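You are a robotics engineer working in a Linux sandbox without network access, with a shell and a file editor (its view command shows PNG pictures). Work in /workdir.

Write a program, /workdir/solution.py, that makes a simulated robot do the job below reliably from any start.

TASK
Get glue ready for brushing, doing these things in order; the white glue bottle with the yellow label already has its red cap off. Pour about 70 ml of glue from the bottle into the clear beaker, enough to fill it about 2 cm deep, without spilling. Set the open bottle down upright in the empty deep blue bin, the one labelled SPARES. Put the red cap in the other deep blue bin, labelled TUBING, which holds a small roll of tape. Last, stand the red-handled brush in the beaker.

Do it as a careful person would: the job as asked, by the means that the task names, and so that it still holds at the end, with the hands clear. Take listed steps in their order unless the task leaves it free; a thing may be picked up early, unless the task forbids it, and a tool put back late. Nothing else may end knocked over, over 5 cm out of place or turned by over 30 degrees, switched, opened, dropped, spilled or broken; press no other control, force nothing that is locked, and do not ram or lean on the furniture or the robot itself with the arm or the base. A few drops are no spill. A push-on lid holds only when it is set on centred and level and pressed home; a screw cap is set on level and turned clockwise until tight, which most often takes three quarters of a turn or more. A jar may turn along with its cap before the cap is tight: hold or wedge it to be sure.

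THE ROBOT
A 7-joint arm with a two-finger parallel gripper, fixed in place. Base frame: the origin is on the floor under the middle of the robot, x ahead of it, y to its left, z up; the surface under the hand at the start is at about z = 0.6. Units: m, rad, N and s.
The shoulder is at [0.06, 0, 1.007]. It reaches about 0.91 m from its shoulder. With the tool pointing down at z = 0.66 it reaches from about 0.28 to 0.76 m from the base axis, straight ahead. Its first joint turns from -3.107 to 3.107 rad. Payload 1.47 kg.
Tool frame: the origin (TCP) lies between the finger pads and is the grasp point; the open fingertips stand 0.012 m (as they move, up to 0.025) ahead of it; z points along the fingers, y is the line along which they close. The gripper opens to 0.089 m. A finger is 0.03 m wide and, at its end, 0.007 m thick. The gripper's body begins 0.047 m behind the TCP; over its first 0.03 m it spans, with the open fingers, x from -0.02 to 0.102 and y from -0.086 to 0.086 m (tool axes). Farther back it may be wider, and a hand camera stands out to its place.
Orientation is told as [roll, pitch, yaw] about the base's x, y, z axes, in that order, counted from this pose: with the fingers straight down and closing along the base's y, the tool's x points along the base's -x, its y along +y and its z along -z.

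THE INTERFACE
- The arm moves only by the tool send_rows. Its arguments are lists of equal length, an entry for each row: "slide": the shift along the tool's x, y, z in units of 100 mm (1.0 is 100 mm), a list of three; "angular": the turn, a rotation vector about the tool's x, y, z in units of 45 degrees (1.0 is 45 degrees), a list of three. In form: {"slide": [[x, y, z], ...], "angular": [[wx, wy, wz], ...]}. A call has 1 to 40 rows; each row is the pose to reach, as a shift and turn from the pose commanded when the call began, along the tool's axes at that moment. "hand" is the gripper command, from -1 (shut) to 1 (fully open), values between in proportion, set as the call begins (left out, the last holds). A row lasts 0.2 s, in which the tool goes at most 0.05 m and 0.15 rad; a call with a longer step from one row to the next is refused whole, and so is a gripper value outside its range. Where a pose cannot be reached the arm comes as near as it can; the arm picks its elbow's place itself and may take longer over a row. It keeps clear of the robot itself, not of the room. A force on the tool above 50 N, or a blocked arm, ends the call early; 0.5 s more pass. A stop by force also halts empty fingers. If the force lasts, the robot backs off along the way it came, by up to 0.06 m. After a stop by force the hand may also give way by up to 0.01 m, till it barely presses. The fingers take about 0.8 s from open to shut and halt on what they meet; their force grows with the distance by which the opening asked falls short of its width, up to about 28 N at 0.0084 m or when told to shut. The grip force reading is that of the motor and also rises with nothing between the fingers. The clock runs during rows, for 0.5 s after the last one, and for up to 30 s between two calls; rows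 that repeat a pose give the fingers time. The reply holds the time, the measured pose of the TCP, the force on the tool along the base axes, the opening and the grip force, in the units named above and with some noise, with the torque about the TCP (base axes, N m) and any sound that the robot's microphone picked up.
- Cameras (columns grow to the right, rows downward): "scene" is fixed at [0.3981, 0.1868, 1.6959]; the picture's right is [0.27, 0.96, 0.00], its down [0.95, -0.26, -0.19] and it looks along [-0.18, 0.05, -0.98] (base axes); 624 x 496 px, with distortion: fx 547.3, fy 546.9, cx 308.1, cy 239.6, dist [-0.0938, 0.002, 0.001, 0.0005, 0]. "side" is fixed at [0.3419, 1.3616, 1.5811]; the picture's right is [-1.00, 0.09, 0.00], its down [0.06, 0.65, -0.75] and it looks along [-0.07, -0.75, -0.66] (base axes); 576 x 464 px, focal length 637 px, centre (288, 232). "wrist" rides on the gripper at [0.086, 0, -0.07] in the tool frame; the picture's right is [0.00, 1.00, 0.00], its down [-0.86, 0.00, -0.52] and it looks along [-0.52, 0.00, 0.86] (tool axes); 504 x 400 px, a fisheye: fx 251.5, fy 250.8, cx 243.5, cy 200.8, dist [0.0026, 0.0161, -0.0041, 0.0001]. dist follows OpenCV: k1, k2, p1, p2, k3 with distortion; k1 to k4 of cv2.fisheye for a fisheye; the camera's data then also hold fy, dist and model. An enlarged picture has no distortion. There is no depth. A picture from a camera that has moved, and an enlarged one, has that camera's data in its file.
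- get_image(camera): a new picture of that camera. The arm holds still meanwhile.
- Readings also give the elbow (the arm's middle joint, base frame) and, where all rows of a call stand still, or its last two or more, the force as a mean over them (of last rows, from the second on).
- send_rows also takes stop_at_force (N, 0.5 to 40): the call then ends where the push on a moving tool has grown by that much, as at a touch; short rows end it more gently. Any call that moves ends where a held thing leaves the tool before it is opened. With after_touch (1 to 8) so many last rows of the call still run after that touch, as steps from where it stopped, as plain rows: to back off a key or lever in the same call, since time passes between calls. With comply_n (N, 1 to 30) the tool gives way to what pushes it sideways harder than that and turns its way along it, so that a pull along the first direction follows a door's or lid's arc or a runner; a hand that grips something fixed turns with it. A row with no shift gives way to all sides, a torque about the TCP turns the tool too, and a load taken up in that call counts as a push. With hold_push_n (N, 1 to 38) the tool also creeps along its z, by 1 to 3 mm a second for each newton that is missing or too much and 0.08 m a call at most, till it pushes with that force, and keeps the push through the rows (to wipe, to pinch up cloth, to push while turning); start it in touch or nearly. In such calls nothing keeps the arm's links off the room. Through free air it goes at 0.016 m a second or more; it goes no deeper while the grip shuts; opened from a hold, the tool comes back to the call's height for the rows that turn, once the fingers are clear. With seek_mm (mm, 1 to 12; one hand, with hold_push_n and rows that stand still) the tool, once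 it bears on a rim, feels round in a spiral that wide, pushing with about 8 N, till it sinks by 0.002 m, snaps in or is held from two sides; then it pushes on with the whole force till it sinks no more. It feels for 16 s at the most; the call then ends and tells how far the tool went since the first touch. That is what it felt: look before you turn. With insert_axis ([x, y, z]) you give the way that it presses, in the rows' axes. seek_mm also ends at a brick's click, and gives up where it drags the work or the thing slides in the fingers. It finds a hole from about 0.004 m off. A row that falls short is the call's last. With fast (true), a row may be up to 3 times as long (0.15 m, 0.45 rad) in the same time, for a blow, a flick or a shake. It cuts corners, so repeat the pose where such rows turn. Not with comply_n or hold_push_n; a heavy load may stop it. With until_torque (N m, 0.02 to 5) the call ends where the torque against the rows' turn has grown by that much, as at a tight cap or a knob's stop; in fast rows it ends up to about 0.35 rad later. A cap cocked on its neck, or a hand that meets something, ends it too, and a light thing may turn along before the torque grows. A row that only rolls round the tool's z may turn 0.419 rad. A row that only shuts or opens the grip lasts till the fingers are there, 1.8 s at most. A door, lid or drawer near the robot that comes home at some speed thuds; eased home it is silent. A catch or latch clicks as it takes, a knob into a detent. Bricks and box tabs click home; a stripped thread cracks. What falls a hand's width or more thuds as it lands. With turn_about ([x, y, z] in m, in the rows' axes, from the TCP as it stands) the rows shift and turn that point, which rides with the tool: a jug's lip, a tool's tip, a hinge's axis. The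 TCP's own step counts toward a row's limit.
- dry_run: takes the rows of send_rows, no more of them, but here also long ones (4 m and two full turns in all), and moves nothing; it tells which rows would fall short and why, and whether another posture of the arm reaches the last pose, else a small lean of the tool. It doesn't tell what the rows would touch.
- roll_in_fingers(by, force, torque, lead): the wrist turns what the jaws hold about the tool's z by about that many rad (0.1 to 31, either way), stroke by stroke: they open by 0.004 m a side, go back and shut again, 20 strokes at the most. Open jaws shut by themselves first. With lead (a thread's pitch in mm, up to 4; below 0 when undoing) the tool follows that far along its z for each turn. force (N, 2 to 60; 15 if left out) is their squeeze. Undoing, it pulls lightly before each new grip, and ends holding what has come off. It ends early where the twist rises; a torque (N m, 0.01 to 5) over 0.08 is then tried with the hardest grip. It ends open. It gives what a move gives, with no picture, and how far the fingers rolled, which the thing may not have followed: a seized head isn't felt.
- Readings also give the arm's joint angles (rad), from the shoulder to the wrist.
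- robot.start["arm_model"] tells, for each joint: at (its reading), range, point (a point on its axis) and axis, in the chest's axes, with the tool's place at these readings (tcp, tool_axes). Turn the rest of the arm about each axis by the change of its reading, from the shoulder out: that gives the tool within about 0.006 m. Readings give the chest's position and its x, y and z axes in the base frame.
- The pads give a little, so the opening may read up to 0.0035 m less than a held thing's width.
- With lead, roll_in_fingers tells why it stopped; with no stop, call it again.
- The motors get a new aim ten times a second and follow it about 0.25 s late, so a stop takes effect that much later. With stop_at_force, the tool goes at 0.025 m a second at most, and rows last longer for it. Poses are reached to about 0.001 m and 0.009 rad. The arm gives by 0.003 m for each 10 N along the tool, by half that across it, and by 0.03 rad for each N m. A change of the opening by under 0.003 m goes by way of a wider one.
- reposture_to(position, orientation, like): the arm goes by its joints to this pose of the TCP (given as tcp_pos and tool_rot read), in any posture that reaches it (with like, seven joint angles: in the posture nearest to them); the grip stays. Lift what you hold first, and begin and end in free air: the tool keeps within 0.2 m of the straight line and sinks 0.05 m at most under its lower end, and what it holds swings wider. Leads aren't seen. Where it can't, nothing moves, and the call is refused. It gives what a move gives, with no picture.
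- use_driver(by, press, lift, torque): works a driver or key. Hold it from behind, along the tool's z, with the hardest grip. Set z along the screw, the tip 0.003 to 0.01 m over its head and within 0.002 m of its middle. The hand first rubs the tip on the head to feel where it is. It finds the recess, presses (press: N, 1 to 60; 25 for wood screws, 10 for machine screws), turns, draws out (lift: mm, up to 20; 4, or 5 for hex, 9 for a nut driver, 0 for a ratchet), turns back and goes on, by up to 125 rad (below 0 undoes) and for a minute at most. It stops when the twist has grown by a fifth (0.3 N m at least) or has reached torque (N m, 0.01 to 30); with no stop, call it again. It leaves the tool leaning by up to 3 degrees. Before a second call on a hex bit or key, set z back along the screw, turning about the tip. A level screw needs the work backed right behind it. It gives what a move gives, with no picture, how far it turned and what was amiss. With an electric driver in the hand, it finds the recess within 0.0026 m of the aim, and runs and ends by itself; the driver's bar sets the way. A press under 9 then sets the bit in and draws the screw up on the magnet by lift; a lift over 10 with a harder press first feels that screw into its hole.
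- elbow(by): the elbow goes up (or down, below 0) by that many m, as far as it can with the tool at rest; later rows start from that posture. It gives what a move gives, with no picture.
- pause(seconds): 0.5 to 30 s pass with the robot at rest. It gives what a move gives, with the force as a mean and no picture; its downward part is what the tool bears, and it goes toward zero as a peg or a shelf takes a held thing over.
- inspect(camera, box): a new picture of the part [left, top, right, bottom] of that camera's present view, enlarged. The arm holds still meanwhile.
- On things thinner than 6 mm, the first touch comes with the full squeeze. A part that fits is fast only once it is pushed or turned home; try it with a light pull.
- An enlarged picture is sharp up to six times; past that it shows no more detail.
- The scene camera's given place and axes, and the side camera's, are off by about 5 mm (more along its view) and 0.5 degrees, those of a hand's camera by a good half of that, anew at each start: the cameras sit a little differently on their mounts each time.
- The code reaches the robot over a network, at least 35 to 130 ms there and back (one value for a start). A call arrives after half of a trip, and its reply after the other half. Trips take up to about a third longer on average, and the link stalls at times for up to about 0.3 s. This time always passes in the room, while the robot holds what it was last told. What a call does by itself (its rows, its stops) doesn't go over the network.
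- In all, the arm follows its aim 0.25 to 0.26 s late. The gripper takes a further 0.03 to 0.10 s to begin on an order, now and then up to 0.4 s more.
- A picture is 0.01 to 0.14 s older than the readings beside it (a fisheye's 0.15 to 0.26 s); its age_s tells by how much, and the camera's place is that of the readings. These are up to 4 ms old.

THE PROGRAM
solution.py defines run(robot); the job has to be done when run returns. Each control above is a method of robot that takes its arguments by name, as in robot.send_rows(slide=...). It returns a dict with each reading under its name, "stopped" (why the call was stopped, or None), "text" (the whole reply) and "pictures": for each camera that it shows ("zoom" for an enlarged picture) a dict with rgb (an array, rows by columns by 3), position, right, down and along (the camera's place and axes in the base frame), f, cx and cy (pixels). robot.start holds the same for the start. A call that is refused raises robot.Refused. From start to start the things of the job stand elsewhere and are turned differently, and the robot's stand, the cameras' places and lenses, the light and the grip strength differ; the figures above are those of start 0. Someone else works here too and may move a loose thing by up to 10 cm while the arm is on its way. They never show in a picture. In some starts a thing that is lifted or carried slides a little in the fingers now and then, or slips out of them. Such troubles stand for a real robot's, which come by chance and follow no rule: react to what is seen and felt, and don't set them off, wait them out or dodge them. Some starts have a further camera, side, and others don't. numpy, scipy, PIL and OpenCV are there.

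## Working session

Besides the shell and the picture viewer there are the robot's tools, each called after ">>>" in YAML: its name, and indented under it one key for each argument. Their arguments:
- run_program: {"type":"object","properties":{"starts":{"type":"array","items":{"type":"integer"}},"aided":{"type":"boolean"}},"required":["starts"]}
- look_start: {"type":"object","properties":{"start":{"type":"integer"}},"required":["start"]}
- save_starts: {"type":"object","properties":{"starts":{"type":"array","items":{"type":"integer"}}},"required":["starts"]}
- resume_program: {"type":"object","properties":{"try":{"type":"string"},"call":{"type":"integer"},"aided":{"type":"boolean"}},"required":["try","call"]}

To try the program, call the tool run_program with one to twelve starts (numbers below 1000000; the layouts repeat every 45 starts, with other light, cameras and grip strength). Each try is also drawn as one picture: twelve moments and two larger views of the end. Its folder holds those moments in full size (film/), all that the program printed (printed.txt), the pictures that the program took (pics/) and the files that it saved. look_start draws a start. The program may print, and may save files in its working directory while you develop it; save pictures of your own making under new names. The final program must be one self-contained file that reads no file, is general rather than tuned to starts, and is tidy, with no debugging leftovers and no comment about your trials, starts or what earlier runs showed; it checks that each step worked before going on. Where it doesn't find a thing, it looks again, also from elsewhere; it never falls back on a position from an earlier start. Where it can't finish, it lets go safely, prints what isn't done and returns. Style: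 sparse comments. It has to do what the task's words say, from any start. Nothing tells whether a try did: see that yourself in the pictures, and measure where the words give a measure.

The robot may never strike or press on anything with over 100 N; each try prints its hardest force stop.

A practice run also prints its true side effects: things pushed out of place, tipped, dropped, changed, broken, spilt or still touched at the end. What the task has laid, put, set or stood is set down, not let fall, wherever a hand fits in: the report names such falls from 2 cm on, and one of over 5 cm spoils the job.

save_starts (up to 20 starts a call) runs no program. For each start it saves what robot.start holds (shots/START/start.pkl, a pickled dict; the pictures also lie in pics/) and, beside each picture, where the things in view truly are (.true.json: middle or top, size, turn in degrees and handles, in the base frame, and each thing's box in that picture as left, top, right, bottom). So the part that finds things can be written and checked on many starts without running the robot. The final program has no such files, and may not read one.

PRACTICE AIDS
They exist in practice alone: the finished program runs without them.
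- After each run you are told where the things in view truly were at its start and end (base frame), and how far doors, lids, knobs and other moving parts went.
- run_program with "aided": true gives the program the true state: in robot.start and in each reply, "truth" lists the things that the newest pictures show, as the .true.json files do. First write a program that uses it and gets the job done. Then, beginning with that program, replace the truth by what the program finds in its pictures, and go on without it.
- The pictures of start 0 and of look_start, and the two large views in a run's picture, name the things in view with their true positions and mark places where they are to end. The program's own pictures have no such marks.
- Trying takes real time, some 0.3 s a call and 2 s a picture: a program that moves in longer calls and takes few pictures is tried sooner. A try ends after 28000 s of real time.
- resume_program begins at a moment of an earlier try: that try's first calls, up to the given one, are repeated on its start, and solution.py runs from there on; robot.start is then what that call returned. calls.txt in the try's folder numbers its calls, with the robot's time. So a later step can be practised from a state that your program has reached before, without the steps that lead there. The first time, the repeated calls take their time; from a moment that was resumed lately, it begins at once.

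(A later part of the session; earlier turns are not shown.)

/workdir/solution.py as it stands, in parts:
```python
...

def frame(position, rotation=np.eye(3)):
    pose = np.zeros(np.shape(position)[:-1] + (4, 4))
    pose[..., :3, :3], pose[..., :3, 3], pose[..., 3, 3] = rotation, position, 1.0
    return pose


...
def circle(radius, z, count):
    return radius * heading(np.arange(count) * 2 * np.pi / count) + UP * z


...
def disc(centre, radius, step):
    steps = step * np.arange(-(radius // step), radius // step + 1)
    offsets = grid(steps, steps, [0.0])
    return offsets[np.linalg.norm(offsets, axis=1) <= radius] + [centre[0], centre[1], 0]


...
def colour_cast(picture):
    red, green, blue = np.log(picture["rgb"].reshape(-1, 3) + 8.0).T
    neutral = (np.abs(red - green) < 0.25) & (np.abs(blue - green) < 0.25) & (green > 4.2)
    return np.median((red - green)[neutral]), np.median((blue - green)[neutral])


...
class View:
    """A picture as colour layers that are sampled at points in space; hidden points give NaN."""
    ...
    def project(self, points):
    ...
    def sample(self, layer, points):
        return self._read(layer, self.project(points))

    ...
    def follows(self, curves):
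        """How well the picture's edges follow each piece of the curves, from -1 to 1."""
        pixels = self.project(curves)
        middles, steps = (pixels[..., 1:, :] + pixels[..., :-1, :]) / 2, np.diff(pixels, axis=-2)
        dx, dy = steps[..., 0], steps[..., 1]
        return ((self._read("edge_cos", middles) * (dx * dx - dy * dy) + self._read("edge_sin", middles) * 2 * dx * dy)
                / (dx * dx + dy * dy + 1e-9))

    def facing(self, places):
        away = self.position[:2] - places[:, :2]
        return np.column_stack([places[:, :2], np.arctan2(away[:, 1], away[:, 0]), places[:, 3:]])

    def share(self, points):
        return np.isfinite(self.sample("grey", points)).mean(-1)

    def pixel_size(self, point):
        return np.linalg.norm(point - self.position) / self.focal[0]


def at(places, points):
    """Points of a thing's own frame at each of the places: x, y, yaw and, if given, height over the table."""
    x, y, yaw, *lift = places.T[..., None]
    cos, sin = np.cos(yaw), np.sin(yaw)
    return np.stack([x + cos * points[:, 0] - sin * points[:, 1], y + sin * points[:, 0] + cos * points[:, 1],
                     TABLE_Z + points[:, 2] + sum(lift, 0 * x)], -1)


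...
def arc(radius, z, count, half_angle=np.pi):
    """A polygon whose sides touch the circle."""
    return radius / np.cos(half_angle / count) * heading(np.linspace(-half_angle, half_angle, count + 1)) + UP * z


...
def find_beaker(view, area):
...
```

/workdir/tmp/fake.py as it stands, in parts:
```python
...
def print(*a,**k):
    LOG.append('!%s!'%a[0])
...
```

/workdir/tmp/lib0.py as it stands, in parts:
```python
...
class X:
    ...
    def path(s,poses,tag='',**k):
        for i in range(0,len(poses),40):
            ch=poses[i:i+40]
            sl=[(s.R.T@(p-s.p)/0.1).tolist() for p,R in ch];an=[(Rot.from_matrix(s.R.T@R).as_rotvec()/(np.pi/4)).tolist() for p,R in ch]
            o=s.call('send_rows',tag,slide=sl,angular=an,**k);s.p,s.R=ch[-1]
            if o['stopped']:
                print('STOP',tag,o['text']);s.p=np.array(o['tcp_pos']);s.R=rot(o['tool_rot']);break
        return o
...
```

>>> run_program:
  starts: [112,113,114,115,116,117,118,119,120,121,122,123]

```text
start 112: the program ran to its end; ended at 540 s after 189 calls; force stops 0; side effects: none; picture: runs/027_start112/film.png
truly, at the start (base frame, m): glue bottle middle [0.315, 0.353, 0.666], turned -85.0 degrees; lab beaker middle [0.425, 0.588, 0.647], turned 160.0 degrees; shelf bin top [0.171, 0.687, 0.604], turned -135.0 degrees; glue bottle cap middle [0.251, 0.315, 0.608], turned -135.0 degrees; shelf bin top [0.051, 0.567, 0.604], turned -135.0 degrees; glue brush middle [0.546, 0.48, 0.606], turned -101.0 degrees
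truly, at the end (base frame, m): glue bottle middle [0.161, 0.711, 0.67], turned 39.0 degrees; lab beaker middle [0.425, 0.589, 0.647], turned 160.0 degrees; shelf bin top [0.171, 0.687, 0.604], turned -135.0 degrees; glue bottle cap middle [0.041, 0.523, 0.612], turned 70.0 degrees; shelf bin top [0.051, 0.567, 0.604], turned -135.0 degrees; glue brush middle [0.412, 0.602, 0.678], turned -49.0 degrees; spares bin middle [0.171, 0.687, 0.662], turned -135.0 degrees; spanner middle [0.342, 0.844, 0.608], turned -47.0 degrees; blue parts bin middle [0.329, 0.853, 0.637], turned -124.0 degrees; tubing bin middle [0.051, 0.567, 0.662], turned -135.0 degrees
Poured 70 ml by weight.
All four steps are done.

start 113: the program ran to its end; ended at 376 s after 145 calls; force stops 0; side effects: none; picture: runs/027_start113/film.png
truly, at the start (base frame, m): glue bottle middle [0.454, 0.373, 0.666], turned -64.0 degrees; lab beaker middle [0.578, 0.379, 0.647], turned 152.0 degrees; shelf bin top [0.346, 0.586, 0.604], turned -129.0 degrees; glue bottle cap middle [0.41, 0.156, 0.608], turned -135.0 degrees; shelf bin top [0.21, 0.408, 0.604], turned -135.0 degrees; glue brush middle [0.672, 0.506, 0.606], turned 28.0 degrees; tubing bin middle [0.21, 0.408, 0.662], turned -135.0 degrees; insulating tape middle [0.167, 0.45, 0.613], turned -135.0 degrees; spares bin middle [0.346, 0.586, 0.662], turned -129.0 degrees
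truly, at the end (base frame, m): glue bottle middle [0.332, 0.601, 0.67], turned 77.0 degrees; lab beaker middle [0.578, 0.379, 0.647], turned 152.0 degrees; shelf bin top [0.346, 0.586, 0.604], turned -129.0 degrees; glue bottle cap middle [0.245, 0.408, 0.612], turned -81.0 degrees; shelf bin top [0.21, 0.408, 0.604], turned -135.0 degrees; glue brush middle [0.579, 0.397, 0.678], turned -97.0 degrees; spares bin middle [0.346, 0.586, 0.662], turned -129.0 degrees; spanner middle [0.501, 0.685, 0.608], turned -47.0 degrees; blue parts bin middle [0.488, 0.694, 0.637], turned -124.0 degrees; tubing bin middle [0.21, 0.408, 0.662], turned -135.0 degrees
Poured 71 ml by weight.
All four steps are done.

start 114: the program ran to its end; ended at 371 s after 138 calls; force stops 0; side effects: none; picture: runs/027_start114/film.png
truly, at the start (base frame, m): glue bottle middle [0.41, 0.194, 0.666], turned 147.0 degrees; lab beaker middle [0.42, 0.464, 0.647], turned 171.0 degrees; shelf bin top [0.191, 0.597, 0.604], turned -135.0 degrees; glue bottle cap middle [0.271, 0.224, 0.608], turned -135.0 degrees; shelf bin top [0.071, 0.477, 0.604], turned -135.0 degrees; glue brush middle [0.513, 0.336, 0.606], turned 61.0 degrees; tubing bin middle [0.071, 0.477, 0.662], turned -135.0 degrees; insulating tape middle [0.028, 0.519, 0.613], turned -135.0 degrees; maroon dust sheet middle [-0.145, 0.564, 0.67]; spares bin middle [0.191, 0.597, 0.662], turned -135.0 degrees
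truly, at the end (base frame, m): glue bottle middle [0.178, 0.626, 0.67], turned -110.0 degrees; lab beaker middle [0.42, 0.464, 0.647], turned 171.0 degrees; shelf bin top [0.191, 0.597, 0.604], turned -135.0 degrees; glue bottle cap middle [0.062, 0.43, 0.612], turned -32.0 degrees; shelf bin top [0.071, 0.477, 0.604], turned -135.0 degrees; glue brush middle [0.426, 0.48, 0.678], turned -118.0 degrees; spares bin middle [0.191, 0.597, 0.662], turned -135.0 degrees; spanner middle [0.361, 0.753, 0.608], turned -47.0 degrees; blue parts bin middle [0.349, 0.762, 0.637], turned -124.0 degrees; tubing bin middle [0.071, 0.477, 0.662], turned -135.0 degrees
Poured 64 ml by weight.
All four steps are done.

start 115: the program ran to its end; ended at 461 s after 190 calls; force stops 0; side effects: none; picture: runs/027_start115/film.png
truly, at the start (base frame, m): glue bottle middle [0.268, 0.363, 0.666], turned 170.0 degrees; lab beaker middle [0.432, 0.317, 0.647], turned 75.0 degrees; shelf bin top [0.189, 0.528, 0.604], turned -135.0 degrees; glue bottle cap middle [0.269, 0.156, 0.608], turned -135.0 degrees; shelf bin top [0.069, 0.408, 0.604], turned -135.0 degrees; glue brush middle [0.573, 0.491, 0.606], turned 130.0 degrees; tubing bin middle [0.069, 0.408, 0.662], turned -135.0 degrees; spares bin middle [0.189, 0.528, 0.662], turned -135.0 degrees
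truly, at the end (base frame, m): glue bottle middle [0.172, 0.546, 0.67], turned -107.0 degrees; lab beaker middle [0.432, 0.317, 0.647], turned 74.0 degrees; shelf bin top [0.189, 0.528, 0.604], turned -135.0 degrees; glue bottle cap middle [0.056, 0.365, 0.612], turned -30.0 degrees; shelf bin top [0.069, 0.408, 0.604], turned -135.0 degrees; glue brush middle [0.441, 0.304, 0.678], turned 123.0 degrees; spares bin middle [0.189, 0.528, 0.662], turned -135.0 degrees; tubing bin middle [0.069, 0.408, 0.662], turned -135.0 degrees
Poured 70 ml by weight.
All four steps are done.

start 116: the program ran to its end; ended at 661 s after 241 calls; force stops 0; side effects: none; picture: runs/027_start116/film.png
truly, at the start (base frame, m): glue bottle middle [0.352, 0.45, 0.666], turned 15.0 degrees; lab beaker middle [0.633, 0.434, 0.647], turned 40.0 degrees; shelf bin top [0.179, 0.615, 0.604], turned -134.0 degrees; glue bottle cap middle [0.337, 0.168, 0.608], turned -135.0 degrees; shelf bin top [0.136, 0.419, 0.604], turned -135.0 degrees; glue brush middle [0.589, 0.537, 0.606], turned -133.0 degrees; tubing bin middle [0.136, 0.419, 0.662], turned -135.0 degrees; insulating tape middle [0.094, 0.462, 0.613], turned -135.0 degrees
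truly, at the end (base frame, m): glue bottle middle [0.159, 0.622, 0.67], turned 41.0 degrees; lab beaker middle [0.633, 0.434, 0.647], turned 40.0 degrees; shelf bin top [0.179, 0.615, 0.604], turned -134.0 degrees; glue bottle cap middle [0.132, 0.384, 0.612], turned 92.0 degrees; shelf bin top [0.136, 0.419, 0.604], turned -135.0 degrees; glue brush middle [0.635, 0.452, 0.678], turned -93.0 degrees; spanner middle [0.428, 0.697, 0.608], turned -47.0 degrees; blue parts bin middle [0.416, 0.706, 0.637], turned -124.0 degrees
Poured 75 ml by weight.
All four steps are done.

start 117: the program ran to its end; ended at 426 s after 167 calls; force stops 0; side effects: none; picture: runs/027_start117/film.png
truly, at the start (base frame, m): glue bottle middle [0.286, 0.333, 0.666], turned -108.0 degrees; lab beaker middle [0.341, 0.242, 0.647], turned -18.0 degrees; shelf bin top [0.217, 0.549, 0.604], turned 35.0 degrees; glue bottle cap middle [0.265, 0.159, 0.608], turned -135.0 degrees; shelf bin top [0.065, 0.412, 0.604], turned -135.0 degrees; glue brush middle [0.568, 0.538, 0.606], turned -13.0 degrees; tubing bin middle [0.065, 0.412, 0.662], turned -135.0 degrees; spares bin middle [0.217, 0.549, 0.662], turned 35.0 degrees; insulating tape middle [0.023, 0.454, 0.613], turned -135.0 degrees
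truly, at the end (base frame, m): glue bottle middle [0.229, 0.531, 0.67], turned 157.0 degrees; lab beaker middle [0.341, 0.242, 0.647], turned -18.0 degrees; shelf bin top [0.217, 0.549, 0.604], turned 35.0 degrees; glue bottle cap middle [0.052, 0.368, 0.612], turned -31.0 degrees; shelf bin top [0.065, 0.412, 0.604], turned -135.0 degrees; glue brush middle [0.325, 0.249, 0.679], turned -37.0 degrees; tubing bin middle [0.065, 0.412, 0.662], turned -135.0 degrees; spares bin middle [0.217, 0.549, 0.662], turned 35.0 degrees
Poured 70 ml by weight.
All four steps are done.

start 118: the program ran to its end; ended at 444 s after 183 calls; force stops 0; side effects: none; picture: runs/027_start118/film.png
truly, at the start (base frame, m): glue bottle middle [0.293, 0.298, 0.666], turned -113.0 degrees; lab beaker middle [0.452, 0.353, 0.647], turned 140.0 degrees; shelf bin top [0.215, 0.645, 0.604], turned 51.0 degrees; glue bottle cap middle [0.325, 0.17, 0.608], turned -135.0 degrees; shelf bin top [0.124, 0.423, 0.604], turned -135.0 degrees; glue brush middle [0.629, 0.504, 0.606], turned -104.0 degrees; tubing bin middle [0.124, 0.423, 0.662], turned -135.0 degrees; insulating tape middle [0.082, 0.465, 0.613], turned -135.0 degrees; maroon dust sheet middle [-0.18, 0.599, 0.67]
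truly, at the end (base frame, m): glue bottle middle [0.232, 0.638, 0.67], turned 167.0 degrees; lab beaker middle [0.452, 0.353, 0.647], turned 140.0 degrees; shelf bin top [0.215, 0.645, 0.604], turned 51.0 degrees; glue bottle cap middle [0.161, 0.423, 0.612], turned 149.0 degrees; shelf bin top [0.124, 0.423, 0.604], turned -135.0 degrees; glue brush middle [0.446, 0.371, 0.678], turned -73.0 degrees; tubing bin middle [0.124, 0.423, 0.662], turned -135.0 degrees; spanner middle [0.415, 0.699, 0.608], turned -47.0 degrees; blue parts bin middle [0.403, 0.709, 0.637], turned -124.0 degrees; spares bin middle [0.215, 0.645, 0.662], turned 51.0 degrees
Poured 69 ml by weight.
All four steps are done.

start 119: the program ran to its end; ended at 407 s after 151 calls; force stops 0; side effects: none; picture: runs/027_start119/film.png
truly, at the start (base frame, m): glue bottle middle [0.478, 0.136, 0.666], turned 51.0 degrees; lab beaker middle [0.513, -0.124, 0.647], turned 56.0 degrees; shelf bin top [0.507, 0.325, 0.604], turned 180.0 degrees; glue bottle cap middle [0.3, 0.005, 0.608], turned 180.0 degrees; shelf bin top [0.337, 0.325, 0.604], turned 180.0 degrees; glue brush middle [0.639, 0.036, 0.606], turned 79.0 degrees; spares bin middle [0.507, 0.325, 0.662], turned 180.0 degrees; tubing bin middle [0.337, 0.325, 0.662], turned 180.0 degrees
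truly, at the end (base frame, m): glue bottle middle [0.504, 0.347, 0.67], turned -40.0 degrees; lab beaker middle [0.513, -0.124, 0.647], turned 56.0 degrees; shelf bin top [0.507, 0.325, 0.604], turned 180.0 degrees; glue bottle cap middle [0.299, 0.299, 0.612], turned -90.0 degrees; shelf bin top [0.337, 0.325, 0.604], turned 180.0 degrees; glue brush middle [0.509, -0.139, 0.678], turned 76.0 degrees
Poured 67 ml by weight.
All four steps are done.

start 120: the program ran to its end; ended at 464 s after 197 calls; force stops 0; side effects: none; picture: runs/027_start120/film.png
truly, at the start (base frame, m): glue bottle middle [0.291, 0.303, 0.666], turned 160.0 degrees; lab beaker middle [0.662, 0.384, 0.647], turned 17.0 degrees; shelf bin top [0.224, 0.564, 0.604], turned -135.0 degrees; glue bottle cap middle [0.304, 0.191, 0.608], turned -135.0 degrees; shelf bin top [0.104, 0.443, 0.604], turned -135.0 degrees; glue brush middle [0.5, 0.524, 0.606], turned -36.0 degrees; tubing bin middle [0.104, 0.443, 0.662], turned -135.0 degrees
truly, at the end (base frame, m): glue bottle middle [0.23, 0.577, 0.67], turned 54.0 degrees; lab beaker middle [0.662, 0.384, 0.647], turned 17.0 degrees; shelf bin top [0.224, 0.564, 0.604], turned -135.0 degrees; glue bottle cap middle [0.098, 0.396, 0.612], turned -59.0 degrees; shelf bin top [0.104, 0.443, 0.604], turned -135.0 degrees; glue brush middle [0.663, 0.402, 0.678], turned -91.0 degrees
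Poured 70 ml by weight.
Trying again: the cap slipped out of the fingers.
All four steps are done.

start 121: the program ran to its end; ended at 414 s after 165 calls; force stops 0; side effects: none; picture: runs/027_start121/film.png
truly, at the start (base frame, m): glue bottle middle [0.317, 0.243, 0.666], turned -141.0 degrees; lab beaker middle [0.554, 0.323, 0.647], turned -137.0 degrees; shelf bin top [0.312, 0.61, 0.604], turned -131.0 degrees; glue bottle cap middle [0.387, 0.217, 0.608], turned -135.0 degrees; shelf bin top [0.187, 0.47, 0.604], turned -135.0 degrees; glue brush middle [0.586, 0.565, 0.606], turned -116.0 degrees; tubing bin middle [0.187, 0.47, 0.662], turned -135.0 degrees; insulating tape middle [0.144, 0.512, 0.613], turned -135.0 degrees; maroon dust sheet middle [-0.109, 0.599, 0.67]; spares bin middle [0.312, 0.61, 0.662], turned -131.0 degrees
truly, at the end (base frame, m): glue bottle middle [0.308, 0.616, 0.67], turned -32.0 degrees; lab beaker middle [0.554, 0.323, 0.647], turned -137.0 degrees; shelf bin top [0.312, 0.61, 0.604], turned -131.0 degrees; glue bottle cap middle [0.188, 0.434, 0.612], turned 90.0 degrees; shelf bin top [0.187, 0.47, 0.604], turned -135.0 degrees; glue brush middle [0.569, 0.32, 0.678], turned 173.0 degrees; spares bin middle [0.312, 0.61, 0.662], turned -131.0 degrees
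Poured 71 ml by weight.
All four steps are done.

start 122: the program ran to its end; ended at 480 s after 205 calls; force stops 0; side effects: none; picture: runs/027_start122/film.png
truly, at the start (base frame, m): glue bottle middle [0.332, 0.226, 0.666], turned 132.0 degrees; lab beaker middle [0.285, 0.386, 0.647], turned -82.0 degrees; shelf bin top [0.143, 0.645, 0.604], turned -135.0 degrees; glue bottle cap middle [0.223, 0.272, 0.608], turned -135.0 degrees; shelf bin top [0.023, 0.525, 0.604], turned -135.0 degrees; glue brush middle [0.561, 0.508, 0.606], turned 142.0 degrees
truly, at the end (base frame, m): glue bottle middle [0.135, 0.668, 0.67], turned -124.0 degrees; lab beaker middle [0.285, 0.386, 0.647], turned -82.0 degrees; shelf bin top [0.143, 0.645, 0.604], turned -135.0 degrees; glue bottle cap middle [0.025, 0.49, 0.612], turned -59.0 degrees; shelf bin top [0.023, 0.525, 0.604], turned -135.0 degrees; glue brush middle [0.293, 0.369, 0.678], turned 115.0 degrees; spares bin middle [0.143, 0.645, 0.662], turned -135.0 degrees; tubing bin middle [0.023, 0.525, 0.662], turned -135.0 degrees; insulating tape middle [-0.02, 0.567, 0.613], turned -135.0 degrees
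Poured 71 ml by weight.
Trying again: the cap slipped out of the fingers.
Trying again: the arm stopped: stopped in row 2: the held thing left the tool; the commanded pose is now the measured one.
Trying again: something has moved at the brush.
All four steps are done.

start 123: the program ran to its end; ended at 553 s after 206 calls; force stops 0; side effects: none; picture: runs/027_start123/film.png
truly, at the start (base frame, m): glue bottle middle [0.252, 0.309, 0.666], turned -47.0 degrees; lab beaker middle [0.459, 0.259, 0.647], turned -76.0 degrees; shelf bin top [0.225, 0.508, 0.604], turned -135.0 degrees; glue bottle cap middle [0.305, 0.136, 0.608], turned -135.0 degrees; shelf bin top [0.105, 0.388, 0.604], turned -135.0 degrees; glue brush middle [0.602, 0.487, 0.606], turned 28.0 degrees
truly, at the end (base frame, m): glue bottle middle [0.209, 0.521, 0.67], turned 44.0 degrees; lab beaker middle [0.459, 0.259, 0.647], turned -76.0 degrees; shelf bin top [0.225, 0.508, 0.604], turned -135.0 degrees; glue bottle cap middle [0.092, 0.351, 0.612], turned 148.0 degrees; shelf bin top [0.105, 0.388, 0.604], turned -135.0 degrees; glue brush middle [0.456, 0.276, 0.678], turned -83.0 degrees; spares bin middle [0.225, 0.508, 0.662], turned -135.0 degrees; tubing bin middle [0.105, 0.388, 0.662], turned -135.0 degrees
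Trying again: something has moved at the beaker.
Poured 68 ml by weight.
Trying again: something has moved at the brush.
All four steps are done.
```

```bash
cd /workdir && cat src/p1_core.py src/p2_see.py src/p3_plan.py src/p4_drive.py src/p5_scene.py src/p6_job.py | cmp - solution.py && echo same && cp solution.py tmp/final_v2.py && rm -rf tmp/src_v2 && cp -r src tmp/src_v2 && ls runs/027_start122 runs/027_start122/film && grep -n -i "left the tool\|stopped" runs/027_start12[023]/calls.txt | cut -c1-220 | head -20
```

```text
same
runs/027_start122:
calls.txt
film
film.png
pics
printed.txt
solution.py

runs/027_start122/film:
00_0s.png
01_17s.png
02_30s.png
03_73s.png
04_115s.png
05_152s.png
06_183s.png
07_240s.png
08_298s.png
09_350s.png
10_396s.png
11_480s.png
```

View /workdir/runs/027_start122/film.png

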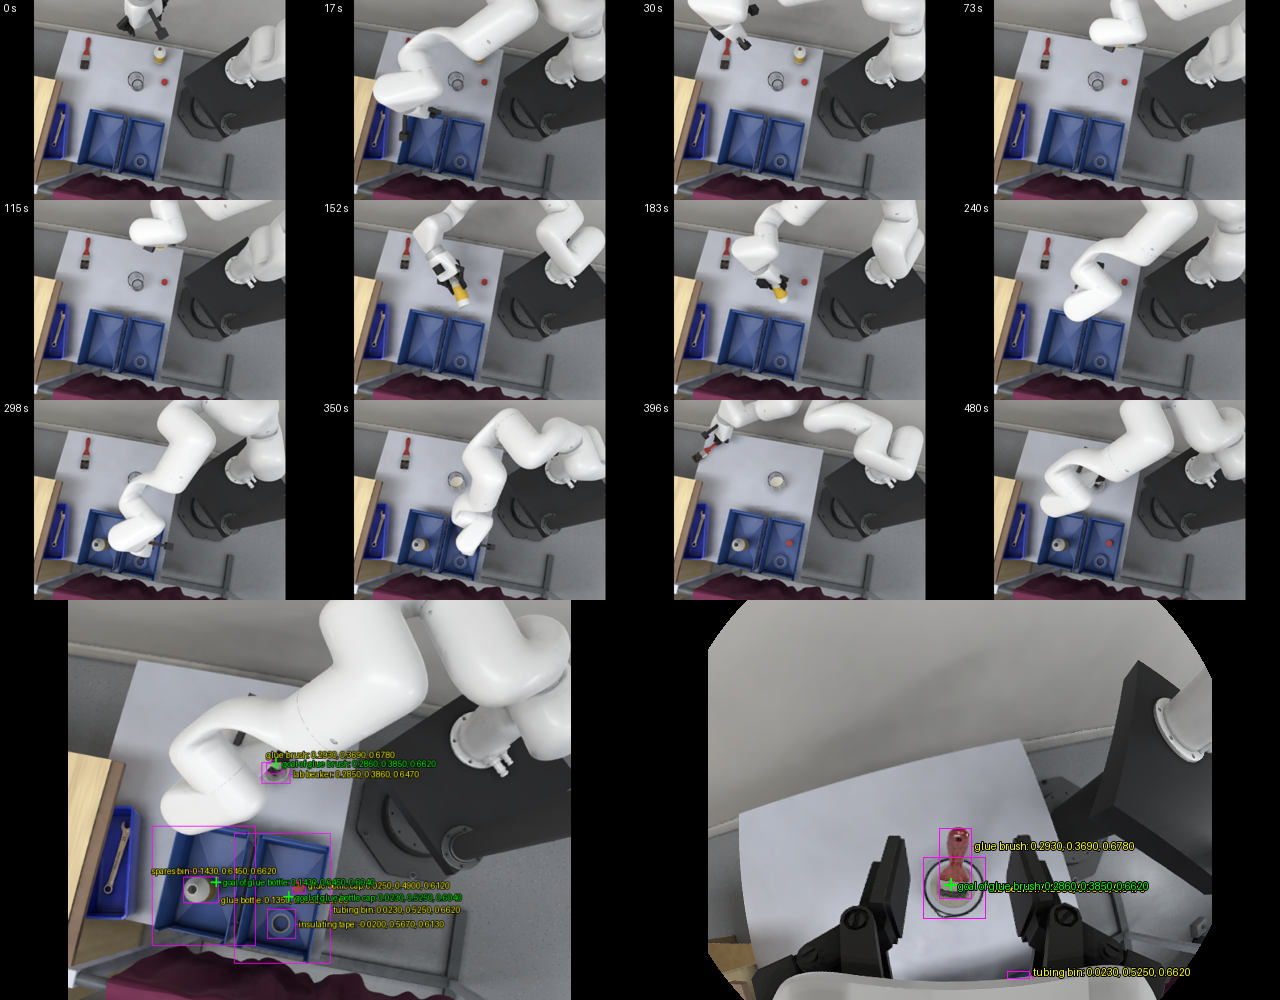

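```bash
cd /workdir && cat tmp/sh3.py; for s in 120 122 123; do echo == $s; head -c 300 runs/027_start$s/calls.txt; echo; cat runs/027_start$s/printed.txt; ls runs/027_start$s/pics | grep png | tr '\n' ' '; done; sed -n 95,206p runs/027_start122/calls.txt | cut -c1-110
```

```text
import sys,cv2,numpy as np,glob
items=eval(sys.argv[1]);n=int(sys.argv[2]);w=int(sys.argv[3]) if len(sys.argv)>3 else 378
ims=[]
for run,i in items:
    f=glob.glob(f'/workdir/runs/{run}/pics/{i:03d}_*.png')[0]
    im=cv2.resize(cv2.imread(f),(w,w*400//504),interpolation=cv2.INTER_AREA);cv2.putText(im,f'{run[9:]}:{i}',(5,18),0,.6,(0,255,255),2);ims.append(im)
while len(ims)%n: ims.append(0*ims[0])
cv2.imwrite('/workdir/tmp/m.png',np.vstack([np.hstack(ims[k:k+n]) for k in range(0,len(ims),n)]))
== 120
1 0.5 s get_image
2 0.8 s get_image
3 3.0 s get_image
4 5.9 s get_image
5 8.5 s reposture_to
6 8.6 s get_image
7 11.6 s get_image
8 13.4 s reposture_to
9 15.7 s reposture_to
10 17.1 s reposture_to
11 18.6 s reposture_to
12 20.0 s reposture_to
13 21.5 s reposture_to
14 21.6 s get_image
15 24.6 s get_
Poured 70 ml by weight.
Trying again: the cap slipped out of the fingers.
All four steps are done.
000_scene.png 000_side.png 000_wrist.png 001_scene.png 002_wrist.png 003_wrist.png 004_scene.png 006_wrist.png 007_scene.png 015_wrist.png 016_scene.png 019_wrist.png 020_scene.png 029_wrist.png 033_wrist.png 037_wrist.png 039_wrist.png 041_wrist.png 067_wrist.png 071_wrist.png 073_wrist.png 101_wrist.png 106_wrist.png 109_wrist.png 115_wrist.png 118_wrist.png 122_wrist.png 124_wrist.png 126_wrist.png 135_wrist.png 136_zoom.png 137_scene.png 141_wrist.png 142_zoom.png 143_scene.png 146_wrist.png 147_zoom.png 150_wrist.png 151_zoom.png 155_wrist.png 156_zoom.png 158_wrist.png 160_wrist.png 162_wrist.png 169_wrist.png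 170_zoom.png 174_wrist.png 178_wrist.png 181_wrist.png 183_wrist.png 185_wrist.png 188_wrist.png 195_wrist.png 199_wrist.png 203_wrist.png 206_wrist.png 208_wrist.png 210_wrist.png 215_wrist.png 217_wrist.png 221_wrist.png 227_wrist.png == 122
1 0.5 s get_image
2 0.7 s get_image
3 2.8 s get_image
4 5.0 s get_image
5 6.6 s reposture_to
6 8.7 s reposture_to
7 8.8 s get_image
8 11.5 s get_image
9 13.2 s reposture_to
10 15.3 s reposture_to
11 16.6 s reposture_to
12 18.0 s reposture_to
13 19.4 s reposture_to
14 20.7 s reposture_to
15 22.2 s re
Poured 71 ml by weight.
Trying again: the cap slipped out of the fingers.
Trying again: the arm stopped: stopped in row 2: the held thing left the tool; the commanded pose is now the measured one.
Trying again: something has moved at the brush.
All four steps are done.
000_scene.png 000_side.png 000_wrist.png 001_scene.png 002_wrist.png 003_wrist.png 004_scene.png 007_wrist.png 008_scene.png 018_wrist.png 019_scene.png 023_wrist.png 024_scene.png 029_wrist.png 033_wrist.png 037_wrist.png 039_wrist.png 041_wrist.png 056_wrist.png 060_wrist.png 062_wrist.png 093_wrist.png 098_wrist.png 101_wrist.png 107_wrist.png 110_wrist.png 114_wrist.png 116_wrist.png 118_wrist.png 125_wrist.png 131_wrist.png 132_zoom.png 133_scene.png 135_wrist.png 136_zoom.png 137_scene.png 140_wrist.png 143_wrist.png 147_wrist.png 149_wrist.png 151_wrist.png 153_wrist.png 160_wrist.png 161_zoom.png 165_wrist.png 169_wrist.png 172_wrist.png 174_wrist.png 175_scene.png 179_wrist.png 182_wrist.png 185_wrist.png 188_wrist.png 190_wrist.png 193_wrist.png 200_wrist.png 208_wrist.png 212_wrist.png 215_wrist.png 217_wrist.png 219_wrist.png 224_wrist.png 226_wrist.png 230_wrist.png 236_wrist.png == 123
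1 0.5 s get_image
2 0.7 s get_image
3 2.8 s get_image
4 4.5 s get_image
5 7.2 s reposture_to
6 7.3 s get_image
7 9.2 s get_image
8 11.3 s reposture_to
9 12.7 s reposture_to
10 14.1 s reposture_to
11 15.5 s reposture_to
12 16.9 s reposture_to
13 18.3 s reposture_to
14 18.3 s get_image
15 19.9 s get_i
Trying again: something has moved at the beaker.
Poured 68 ml by weight.
Trying again: something has moved at the brush.
All four steps are done.
000_scene.png 000_side.png 000_wrist.png 001_scene.png 002_wrist.png 003_wrist.png 004_scene.png 006_wrist.png 007_scene.png 015_wrist.png 016_scene.png 019_wrist.png 020_scene.png 023_wrist.png 024_scene.png 032_wrist.png 033_scene.png 037_wrist.png 038_scene.png 045_wrist.png 046_scene.png 048_wrist.png 049_scene.png 055_wrist.png 059_wrist.png 063_wrist.png 065_wrist.png 067_wrist.png 082_wrist.png 086_wrist.png 088_wrist.png 113_wrist.png 118_wrist.png 122_wrist.png 124_wrist.png 150_wrist.png 155_wrist.png 158_wrist.png 166_wrist.png 170_wrist.png 173_wrist.png 175_wrist.png 177_wrist.png 183_wrist.png 190_wrist.png 194_wrist.png 197_wrist.png 201_wrist.png 203_wrist.png 204_scene.png 207_wrist.png 210_wrist.png 213_wrist.png 215_wrist.png 217_wrist.png 224_wrist.png 226_wrist.png 229_wrist.png 235_wrist.png 95 289.6 s reposture_to
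96 291.0 s reposture_to
97 292.2 s reposture_to
98 293.6 s reposture_to
99 294.9 s reposture_to
100 297.1 s reposture_to
101 297.1 s get_image
102 298.3 s send_rows
103 305.6 s send_rows
104 306.5 s send_rows
105 308.6 s send_rows
106 308.7 s get_image
107 309.0 s inspect
108 309.3 s get_image
109 311.6 s reposture_to
110 311.7 s get_image
111 312.7 s inspect
112 313.0 s get_image
113 316.7 s send_rows
114 318.5 s reposture_to
115 318.5 s get_image
116 320.2 s send_rows
117 326.3 s send_rows
118 326.4 s get_image
119 327.9 s send_rows
120 331.9 s send_rows
121 332.0 s get_image
122 333.7 s send_rows
123 333.7 s get_image
124 336.0 s send_rows
125 336.0 s get_image
126 338.0 s reposture_to
127 338.1 s get_image
128 339.3 s send_rows
129 346.4 s send_rows
130 350.0 s send_rows
131 351.4 s send_rows
132 353.6 s send_rows
133 353.6 s get_image
134 354.5 s inspect
135 357.1 s send_rows
136 359.4 s reposture_to
137 360.8 s reposture_to
138 360.8 s get_image
139 362.0 s send_rows
140 368.6 s send_rows
141 368.6 s get_image
142 369.8 s send_rows
143 373.6 s send_rows
144 373.6 s get_image
145 376.0 s send_rows
146 376.1 s get_image
147 376.5 s get_image
148 379.0 s send_rows
149 380.6 s reposture_to
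150 381.6 s reposture_to
151 381.7 s get_image
152 383.0 s send_rows
153 389.5 s send_rows
154 389.6 s get_image
155 390.7 s send_rows
156 394.5 s send_rows
157 394.5 s get_image
158 396.4 s send_rows
159 396.5 s get_image
160 398.7 s send_rows
161 398.8 s get_image
162 403.2 s reposture_to
163 404.3 s reposture_to
164 404.3 s get_image
165 405.5 s send_rows
166 412.9 s send_rows
167 416.6 s send_rows
168 418.1 s send_rows
169 420.3 s send_rows
170 420.4 s get_image
171 423.2 s send_rows
172 426.1 s reposture_to
173 427.5 s reposture_to
174 428.9 s reposture_to
175 430.3 s reposture_to
176 431.7 s reposture_to
177 433.1 s reposture_to
178 433.1 s get_image
179 434.6 s send_rows
180 440.9 s send_rows
181 441.0 s get_image
182 442.3 s send_rows
183 446.2 s send_rows
184 446.3 s get_image
185 448.1 s send_rows
186 448.1 s get_image
187 450.5 s send_rows
188 450.5 s get_image
189 453.7 s reposture_to
190 455.8 s reposture_to
191 457.1 s reposture_to
192 458.4 s reposture_to
193 458.4 s get_image
194 459.9 s reposture_to
195 460.0 s get_image
196 461.3 s send_rows
197 464.6 s send_rows
198 464.6 s get_image
199 466.0 s send_rows
200 470.8 s send_rows
201 474.4 s send_rows
202 476.0 s send_rows
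203 477.4 s send_rows
204 477.4 s get_image
205 479.6 s send_rows
```

```bash
cd /workdir && python3 tmp/sh3.py "[('027_start122',i) for i in (118,125,131,132,140,153,160,161)]+[('027_start120',i) for i in (126,135,136,170)]+[('027_start123',i) for i in (82,88,113,118,190,194,201,203)]" 4 378
```

```text
(no output)
```

View /workdir/tmp/m.png

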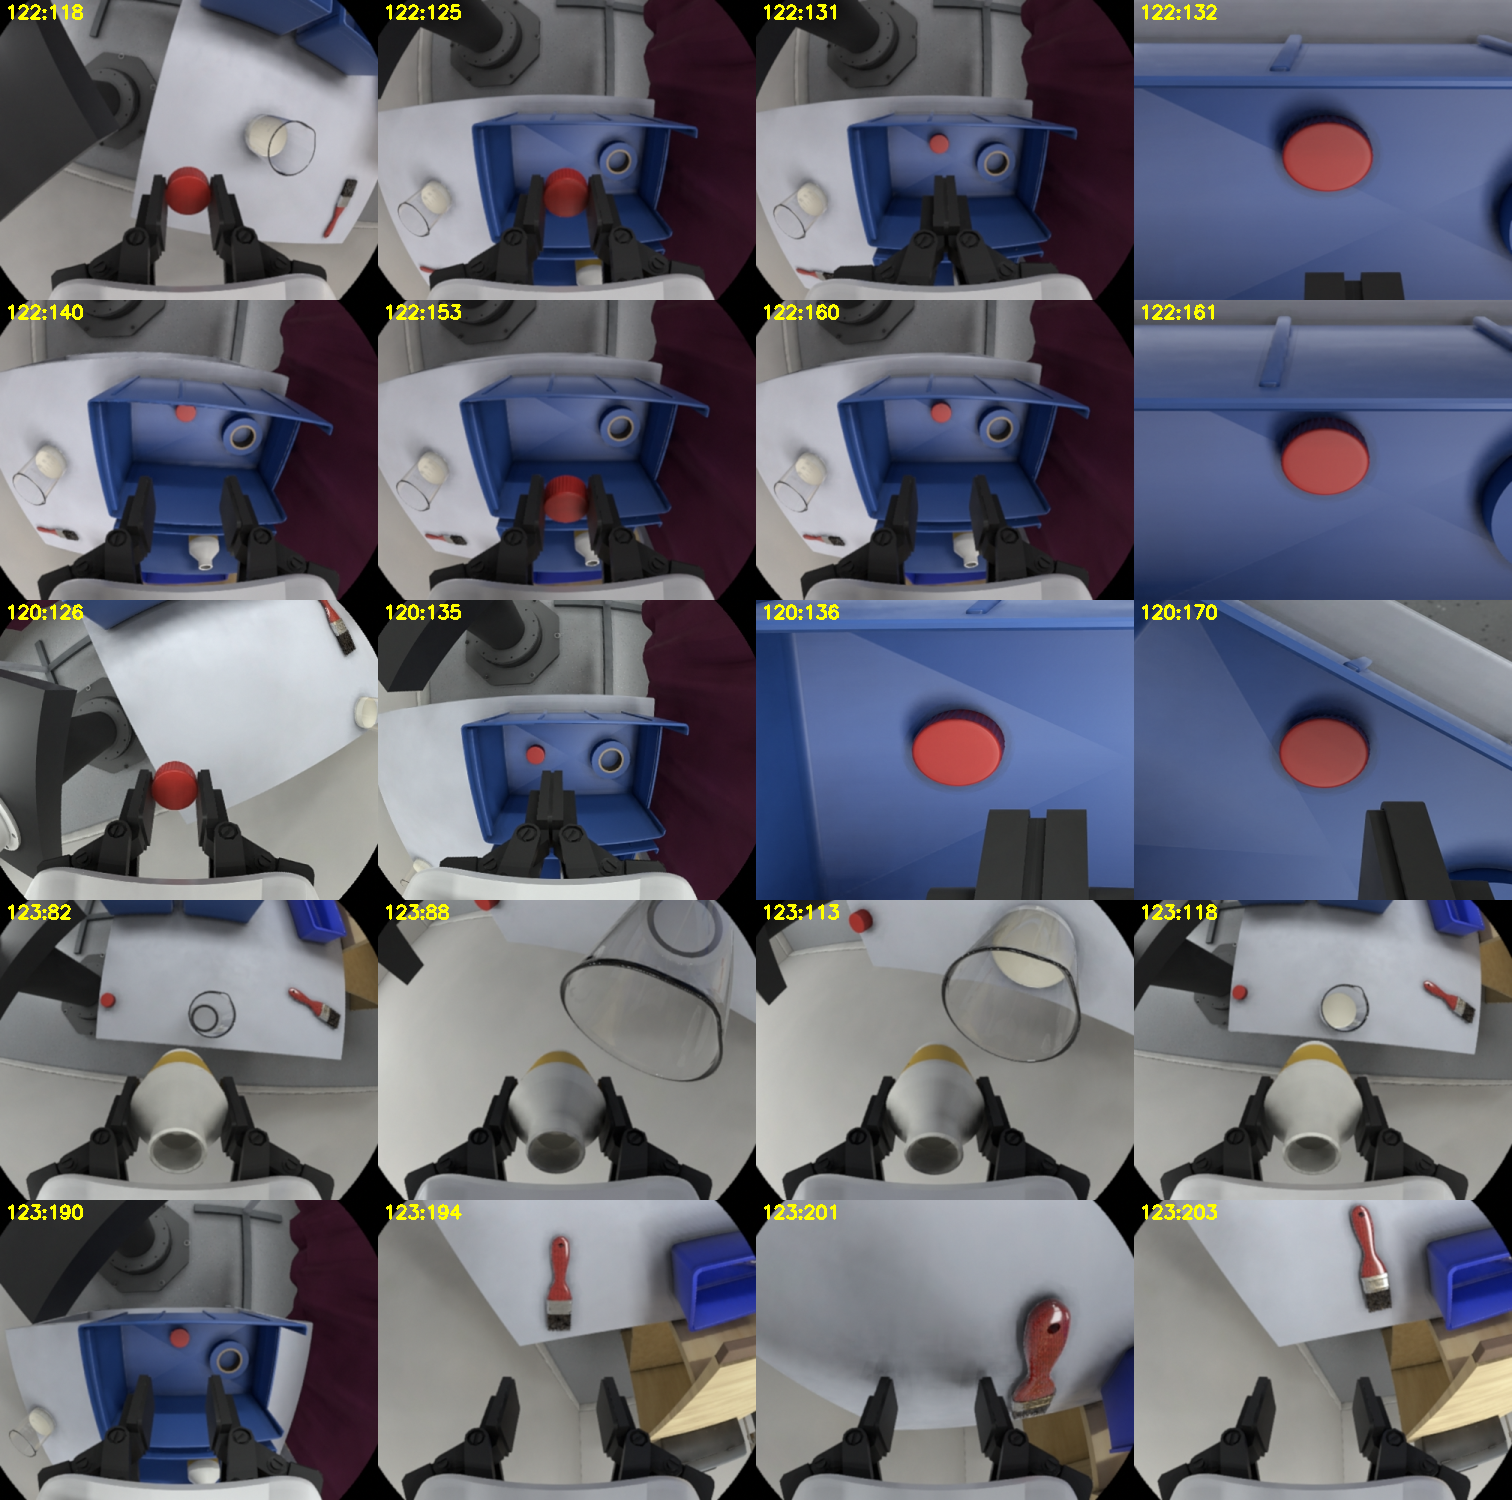

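```bash
cd /workdir && cat runs/027_start122/pics/118_wrist.json | head -c 700; echo; cat > tmp/t50.py <<'EOF'
import sys,glob,json,numpy as np,cv2
sys.path.insert(0,'/workdir')
import solution as s
TRUE=eval(sys.argv[2]); RUN=sys.argv[1]
def load(f):
    p=json.load(open(f[:-4]+'.json'));p['rgb']=cv2.imread(f)[...,::-1].copy();return p
tiles=[]
for st,xy in TRUE.items():
    fs=sorted(glob.glob(f'/workdir/runs/{RUN}_start{st}/pics/*_wrist.png'));cast=s.colour_cast(load(fs[0]))
    res=[]
    for f in fs[1:]:
        p=load(f);pos=np.array(p['position']);c=np.array([*xy,0.62]);d=pos-c;dist=np.linalg.norm(d);el=np.degrees(np.arcsin(d[2]/dist))
        if dist>0.48 or not 20<el<72: continue
        v=s.View(p,cast)
        if v.share(s.at(np.array([[*xy,0.]]),np.vstack([s.circle(.036,z,16) for z in (0,.095)])))[0]<1: continue
        pl,sc=s.find_beaker(v,lambda step:s.disc(xy,0.012,0.002))
        if pl is None or sc<0.55: continue
        pl=v.facing(pl[None])[0]
        R=0.0335
        # pale patch: its far edge is the glue's surface, its near edge the bottom
        def edge(z,far,r):
            P=np.array([[pl[0],pl[1],pl[2]+np.pi*far]])
            a,b=(v.sample('wood',s.at(P,s.arc(r+m,z,16,0.9)))[0] for m in (-0.002,0.002))
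            return np.nanmean(a-b)+0.5*np.nanmean(v.follows(s.at(P,s.arc(r,z,16,0.9))))
        zs=np.arange(-0.006,0.045,0.0005)
        top=[edge(z,1,R) for z in zs];bot=[edge(z,0,R) for z in zs[:36]]
        if max(top)>0.7: res.append((int(f.split('/')[-1][:3]),round(el),round(dist,2),zs[np.argmax(top)]*1e3,zs[np.argmax(bot)]*1e3,max(top),max(bot),f,pl,v))
    good=[r for r in res if r[6]>0.5]
    print(st,len(good),'surface over table mm',np.round([r[3] for r in good],1),'median',np.median([r[3] for r in good]) if good else None,'bottom',np.median([r[4] for r in good]) if good else None)
    if res:
        r=min(good or res,key=lambda r:r[2]/np.cos(np.radians(r[1])));im=cv2.imread(r[7]);v=r[9];pl=r[8]
        c=v.project(np.array([*pl[:2],0.64]));h=int(0.075/v.pixel_size(np.array([*pl[:2],0.64])))+8;k=150/h
        M=np.array([[k,0,150-k*c[0]],[0,k,150-k*c[1]]]);t=cv2.warpAffine(im,M,(300,300),flags=cv2.INTER_CUBIC)
        for z,col in (0.003,(255,0,0)),(0.023,(0,200,0)):
            for q in v.project(s.at(pl[None],s.circle(0.0335,z,24))[0]): cv2.circle(t,tuple((M@[*q,1]).round().astype(int)),1,col,-1)
        cv2.putText(t,f'{st}:{r[0]}',(5,18),0,.6,(0,0,255),2);tiles.append(t)
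while len(tiles)%4: tiles.append(0*tiles[0])
cv2.imwrite('/workdir/tmp/m.png',np.vstack([np.hstack(tiles[k:k+4]) for k in range(0,len(tiles),4)]))
EOF
OMP_NUM_THREADS=1 python3 tmp/t50.py 027 "{112:(.425,.589),113:(.578,.379),114:(.42,.464),115:(.432,.317),116:(.633,.434),117:(.341,.242),118:(.452,.353),119:(.513,-.124),120:(.662,.384),121:(.554,.323),122:(.285,.386),123:(.459,.259)}" 2>&1 | grep -v Warn
```

```text
{"position": [0.1734, 0.2987, 0.8934], "right": [0.4999, 0.866, -0.0062], "down": [0.833, -0.4788, 0.277], "along": [0.237, -0.1437, -0.9608], "f": 251.5, "cx": 243.5, "cy": 200.8, "fy": 250.8, "dist": [0.0026, 0.0161, -0.0041, 0.0001], "model": "fisheye", "age_s": 0.17}
112 0 surface over table mm [] median None bottom None
113 0 surface over table mm [] median None bottom None
114 0 surface over table mm [] median None bottom None
115 0 surface over table mm [] median None bottom None
116 0 surface over table mm [] median None bottom None
117 0 surface over table mm [] median None bottom None
118 0 surface over table mm [] median None bottom None
119 0 surface over table mm [] median None bottom None
120 0 surface over table mm [] median None bottom None
121 0 surface over table mm [] median None bottom None
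122 0 surface over table mm [] median None bottom None
123 0 surface over table mm [] median None bottom None
```

View /workdir/tmp/m.png

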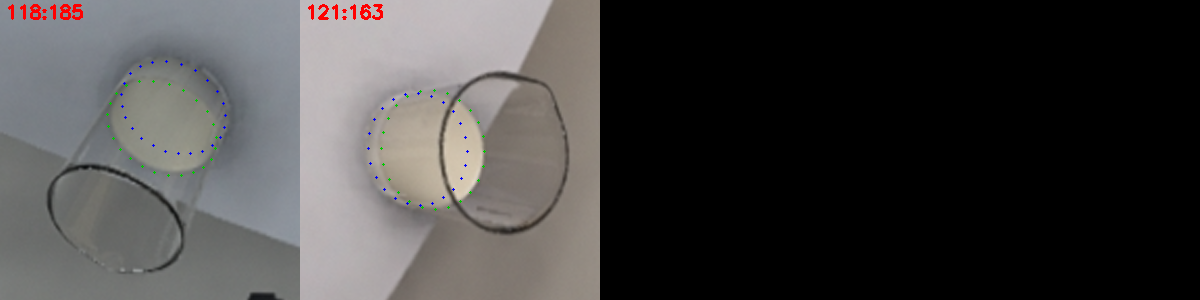

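```bash
cd /workdir && python3 - <<'EOF'
s=open('tmp/t50.py').read()
i=s.index("        def edge(z,far,r):");j=s.index("    if res:")
s=s[:i]+'''        log=np.log(cv2.GaussianBlur(p['rgb'].astype(np.float32),(0,0),0.7)+8)
        v.layers['cream']=(log[...,0]-log[...,2]).astype(np.float32)
        P=np.array([[pl[0],pl[1],pl[2]+np.pi]])
        def edge(z):
            a,b=(v.sample('cream',s.at(P,s.arc(R+m,z,16,0.8)))[0] for m in (-0.002,0.002))
            g,h=(v.sample('grey',s.at(P,s.arc(R+m,z,16,0.8)))[0] for m in (-0.002,0.002))
            return 6*np.nanmean(a-b)+np.nanmean(g-h).clip(-.1,.15)+0.5*np.nanmean(v.follows(s.at(P,s.arc(R,z,16,0.8))))
        zs=np.arange(0.006,0.042,0.0005)
        top=[edge(z) for z in zs]
        filled=np.nanmean(v.sample('cream',s.at(P,s.circle(0.015,0.02,8))))-np.nanmedian(v.sample('cream',s.at(P,s.circle(0.06,0.0,24))))
        if max(top)>0.3 and filled>0.03 and int(f.split('/')[-1][:3])>POURED: res.append((int(f.split('/')[-1][:3]),round(el),round(dist,2),zs[np.argmax(top)]*1e3-3,0,max(top),1,f,pl,v))
    good=res
    print(st,len(good),'depth mm',np.round([r[3] for r in good],1),'median',np.median([r[3] for r in good]) if good else None)
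'''+s[j:]
s=s.replace("    res=[]\n","    res=[];ns=[int(f.split('/')[-1][:3]) for f in fs];POURED=max((b-a,a) for a,b in zip(ns,ns[1:]))[1]\n").replace("sc<0.55","sc<0.4").replace("dist>0.48","dist>0.52")
open('tmp/t50.py','w').write(s)
EOF
OMP_NUM_THREADS=1 python3 tmp/t50.py 027 "{112:(.425,.589),113:(.578,.379),114:(.42,.464),115:(.432,.317),116:(.633,.434),117:(.341,.242),118:(.452,.353),119:(.513,-.124),120:(.662,.384),121:(.554,.323),122:(.285,.386),123:(.459,.259)}" 2>&1 | grep -v Warn
```

```text
112 1 depth mm [18.5] median 18.50000000000001
113 1 depth mm [17.5] median 17.50000000000001
114 4 depth mm [17.5 15.5 15.5 14.5] median 15.50000000000001
115 8 depth mm [17.5 19.  18.  18.  17.  17.5 17.  17. ] median 17.50000000000001
116 4 depth mm [17.  15.5 18.5 20. ] median 17.75000000000001
117 7 depth mm [18.  18.  19.5 20.5 18.  19.  17.5] median 18.00000000000001
118 6 depth mm [17.  15.5 15.5 17.  14.  17. ] median 16.25000000000001
119 2 depth mm [18. 18.] median 18.00000000000001
120 2 depth mm [19.  17.5] median 18.250000000000014
121 9 depth mm [20.  17.5 17.5 17.5 17.5 16.5 17.  18.5 18.5] median 17.50000000000001
122 13 depth mm [17.5 18.5 16.5 17.5 18.  18.  19.  17.  17.5 18.  17.5 17.  17. ] median 17.50000000000001
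123 4 depth mm [17.  15.5 16.5 17. ] median 16.75000000000001
```

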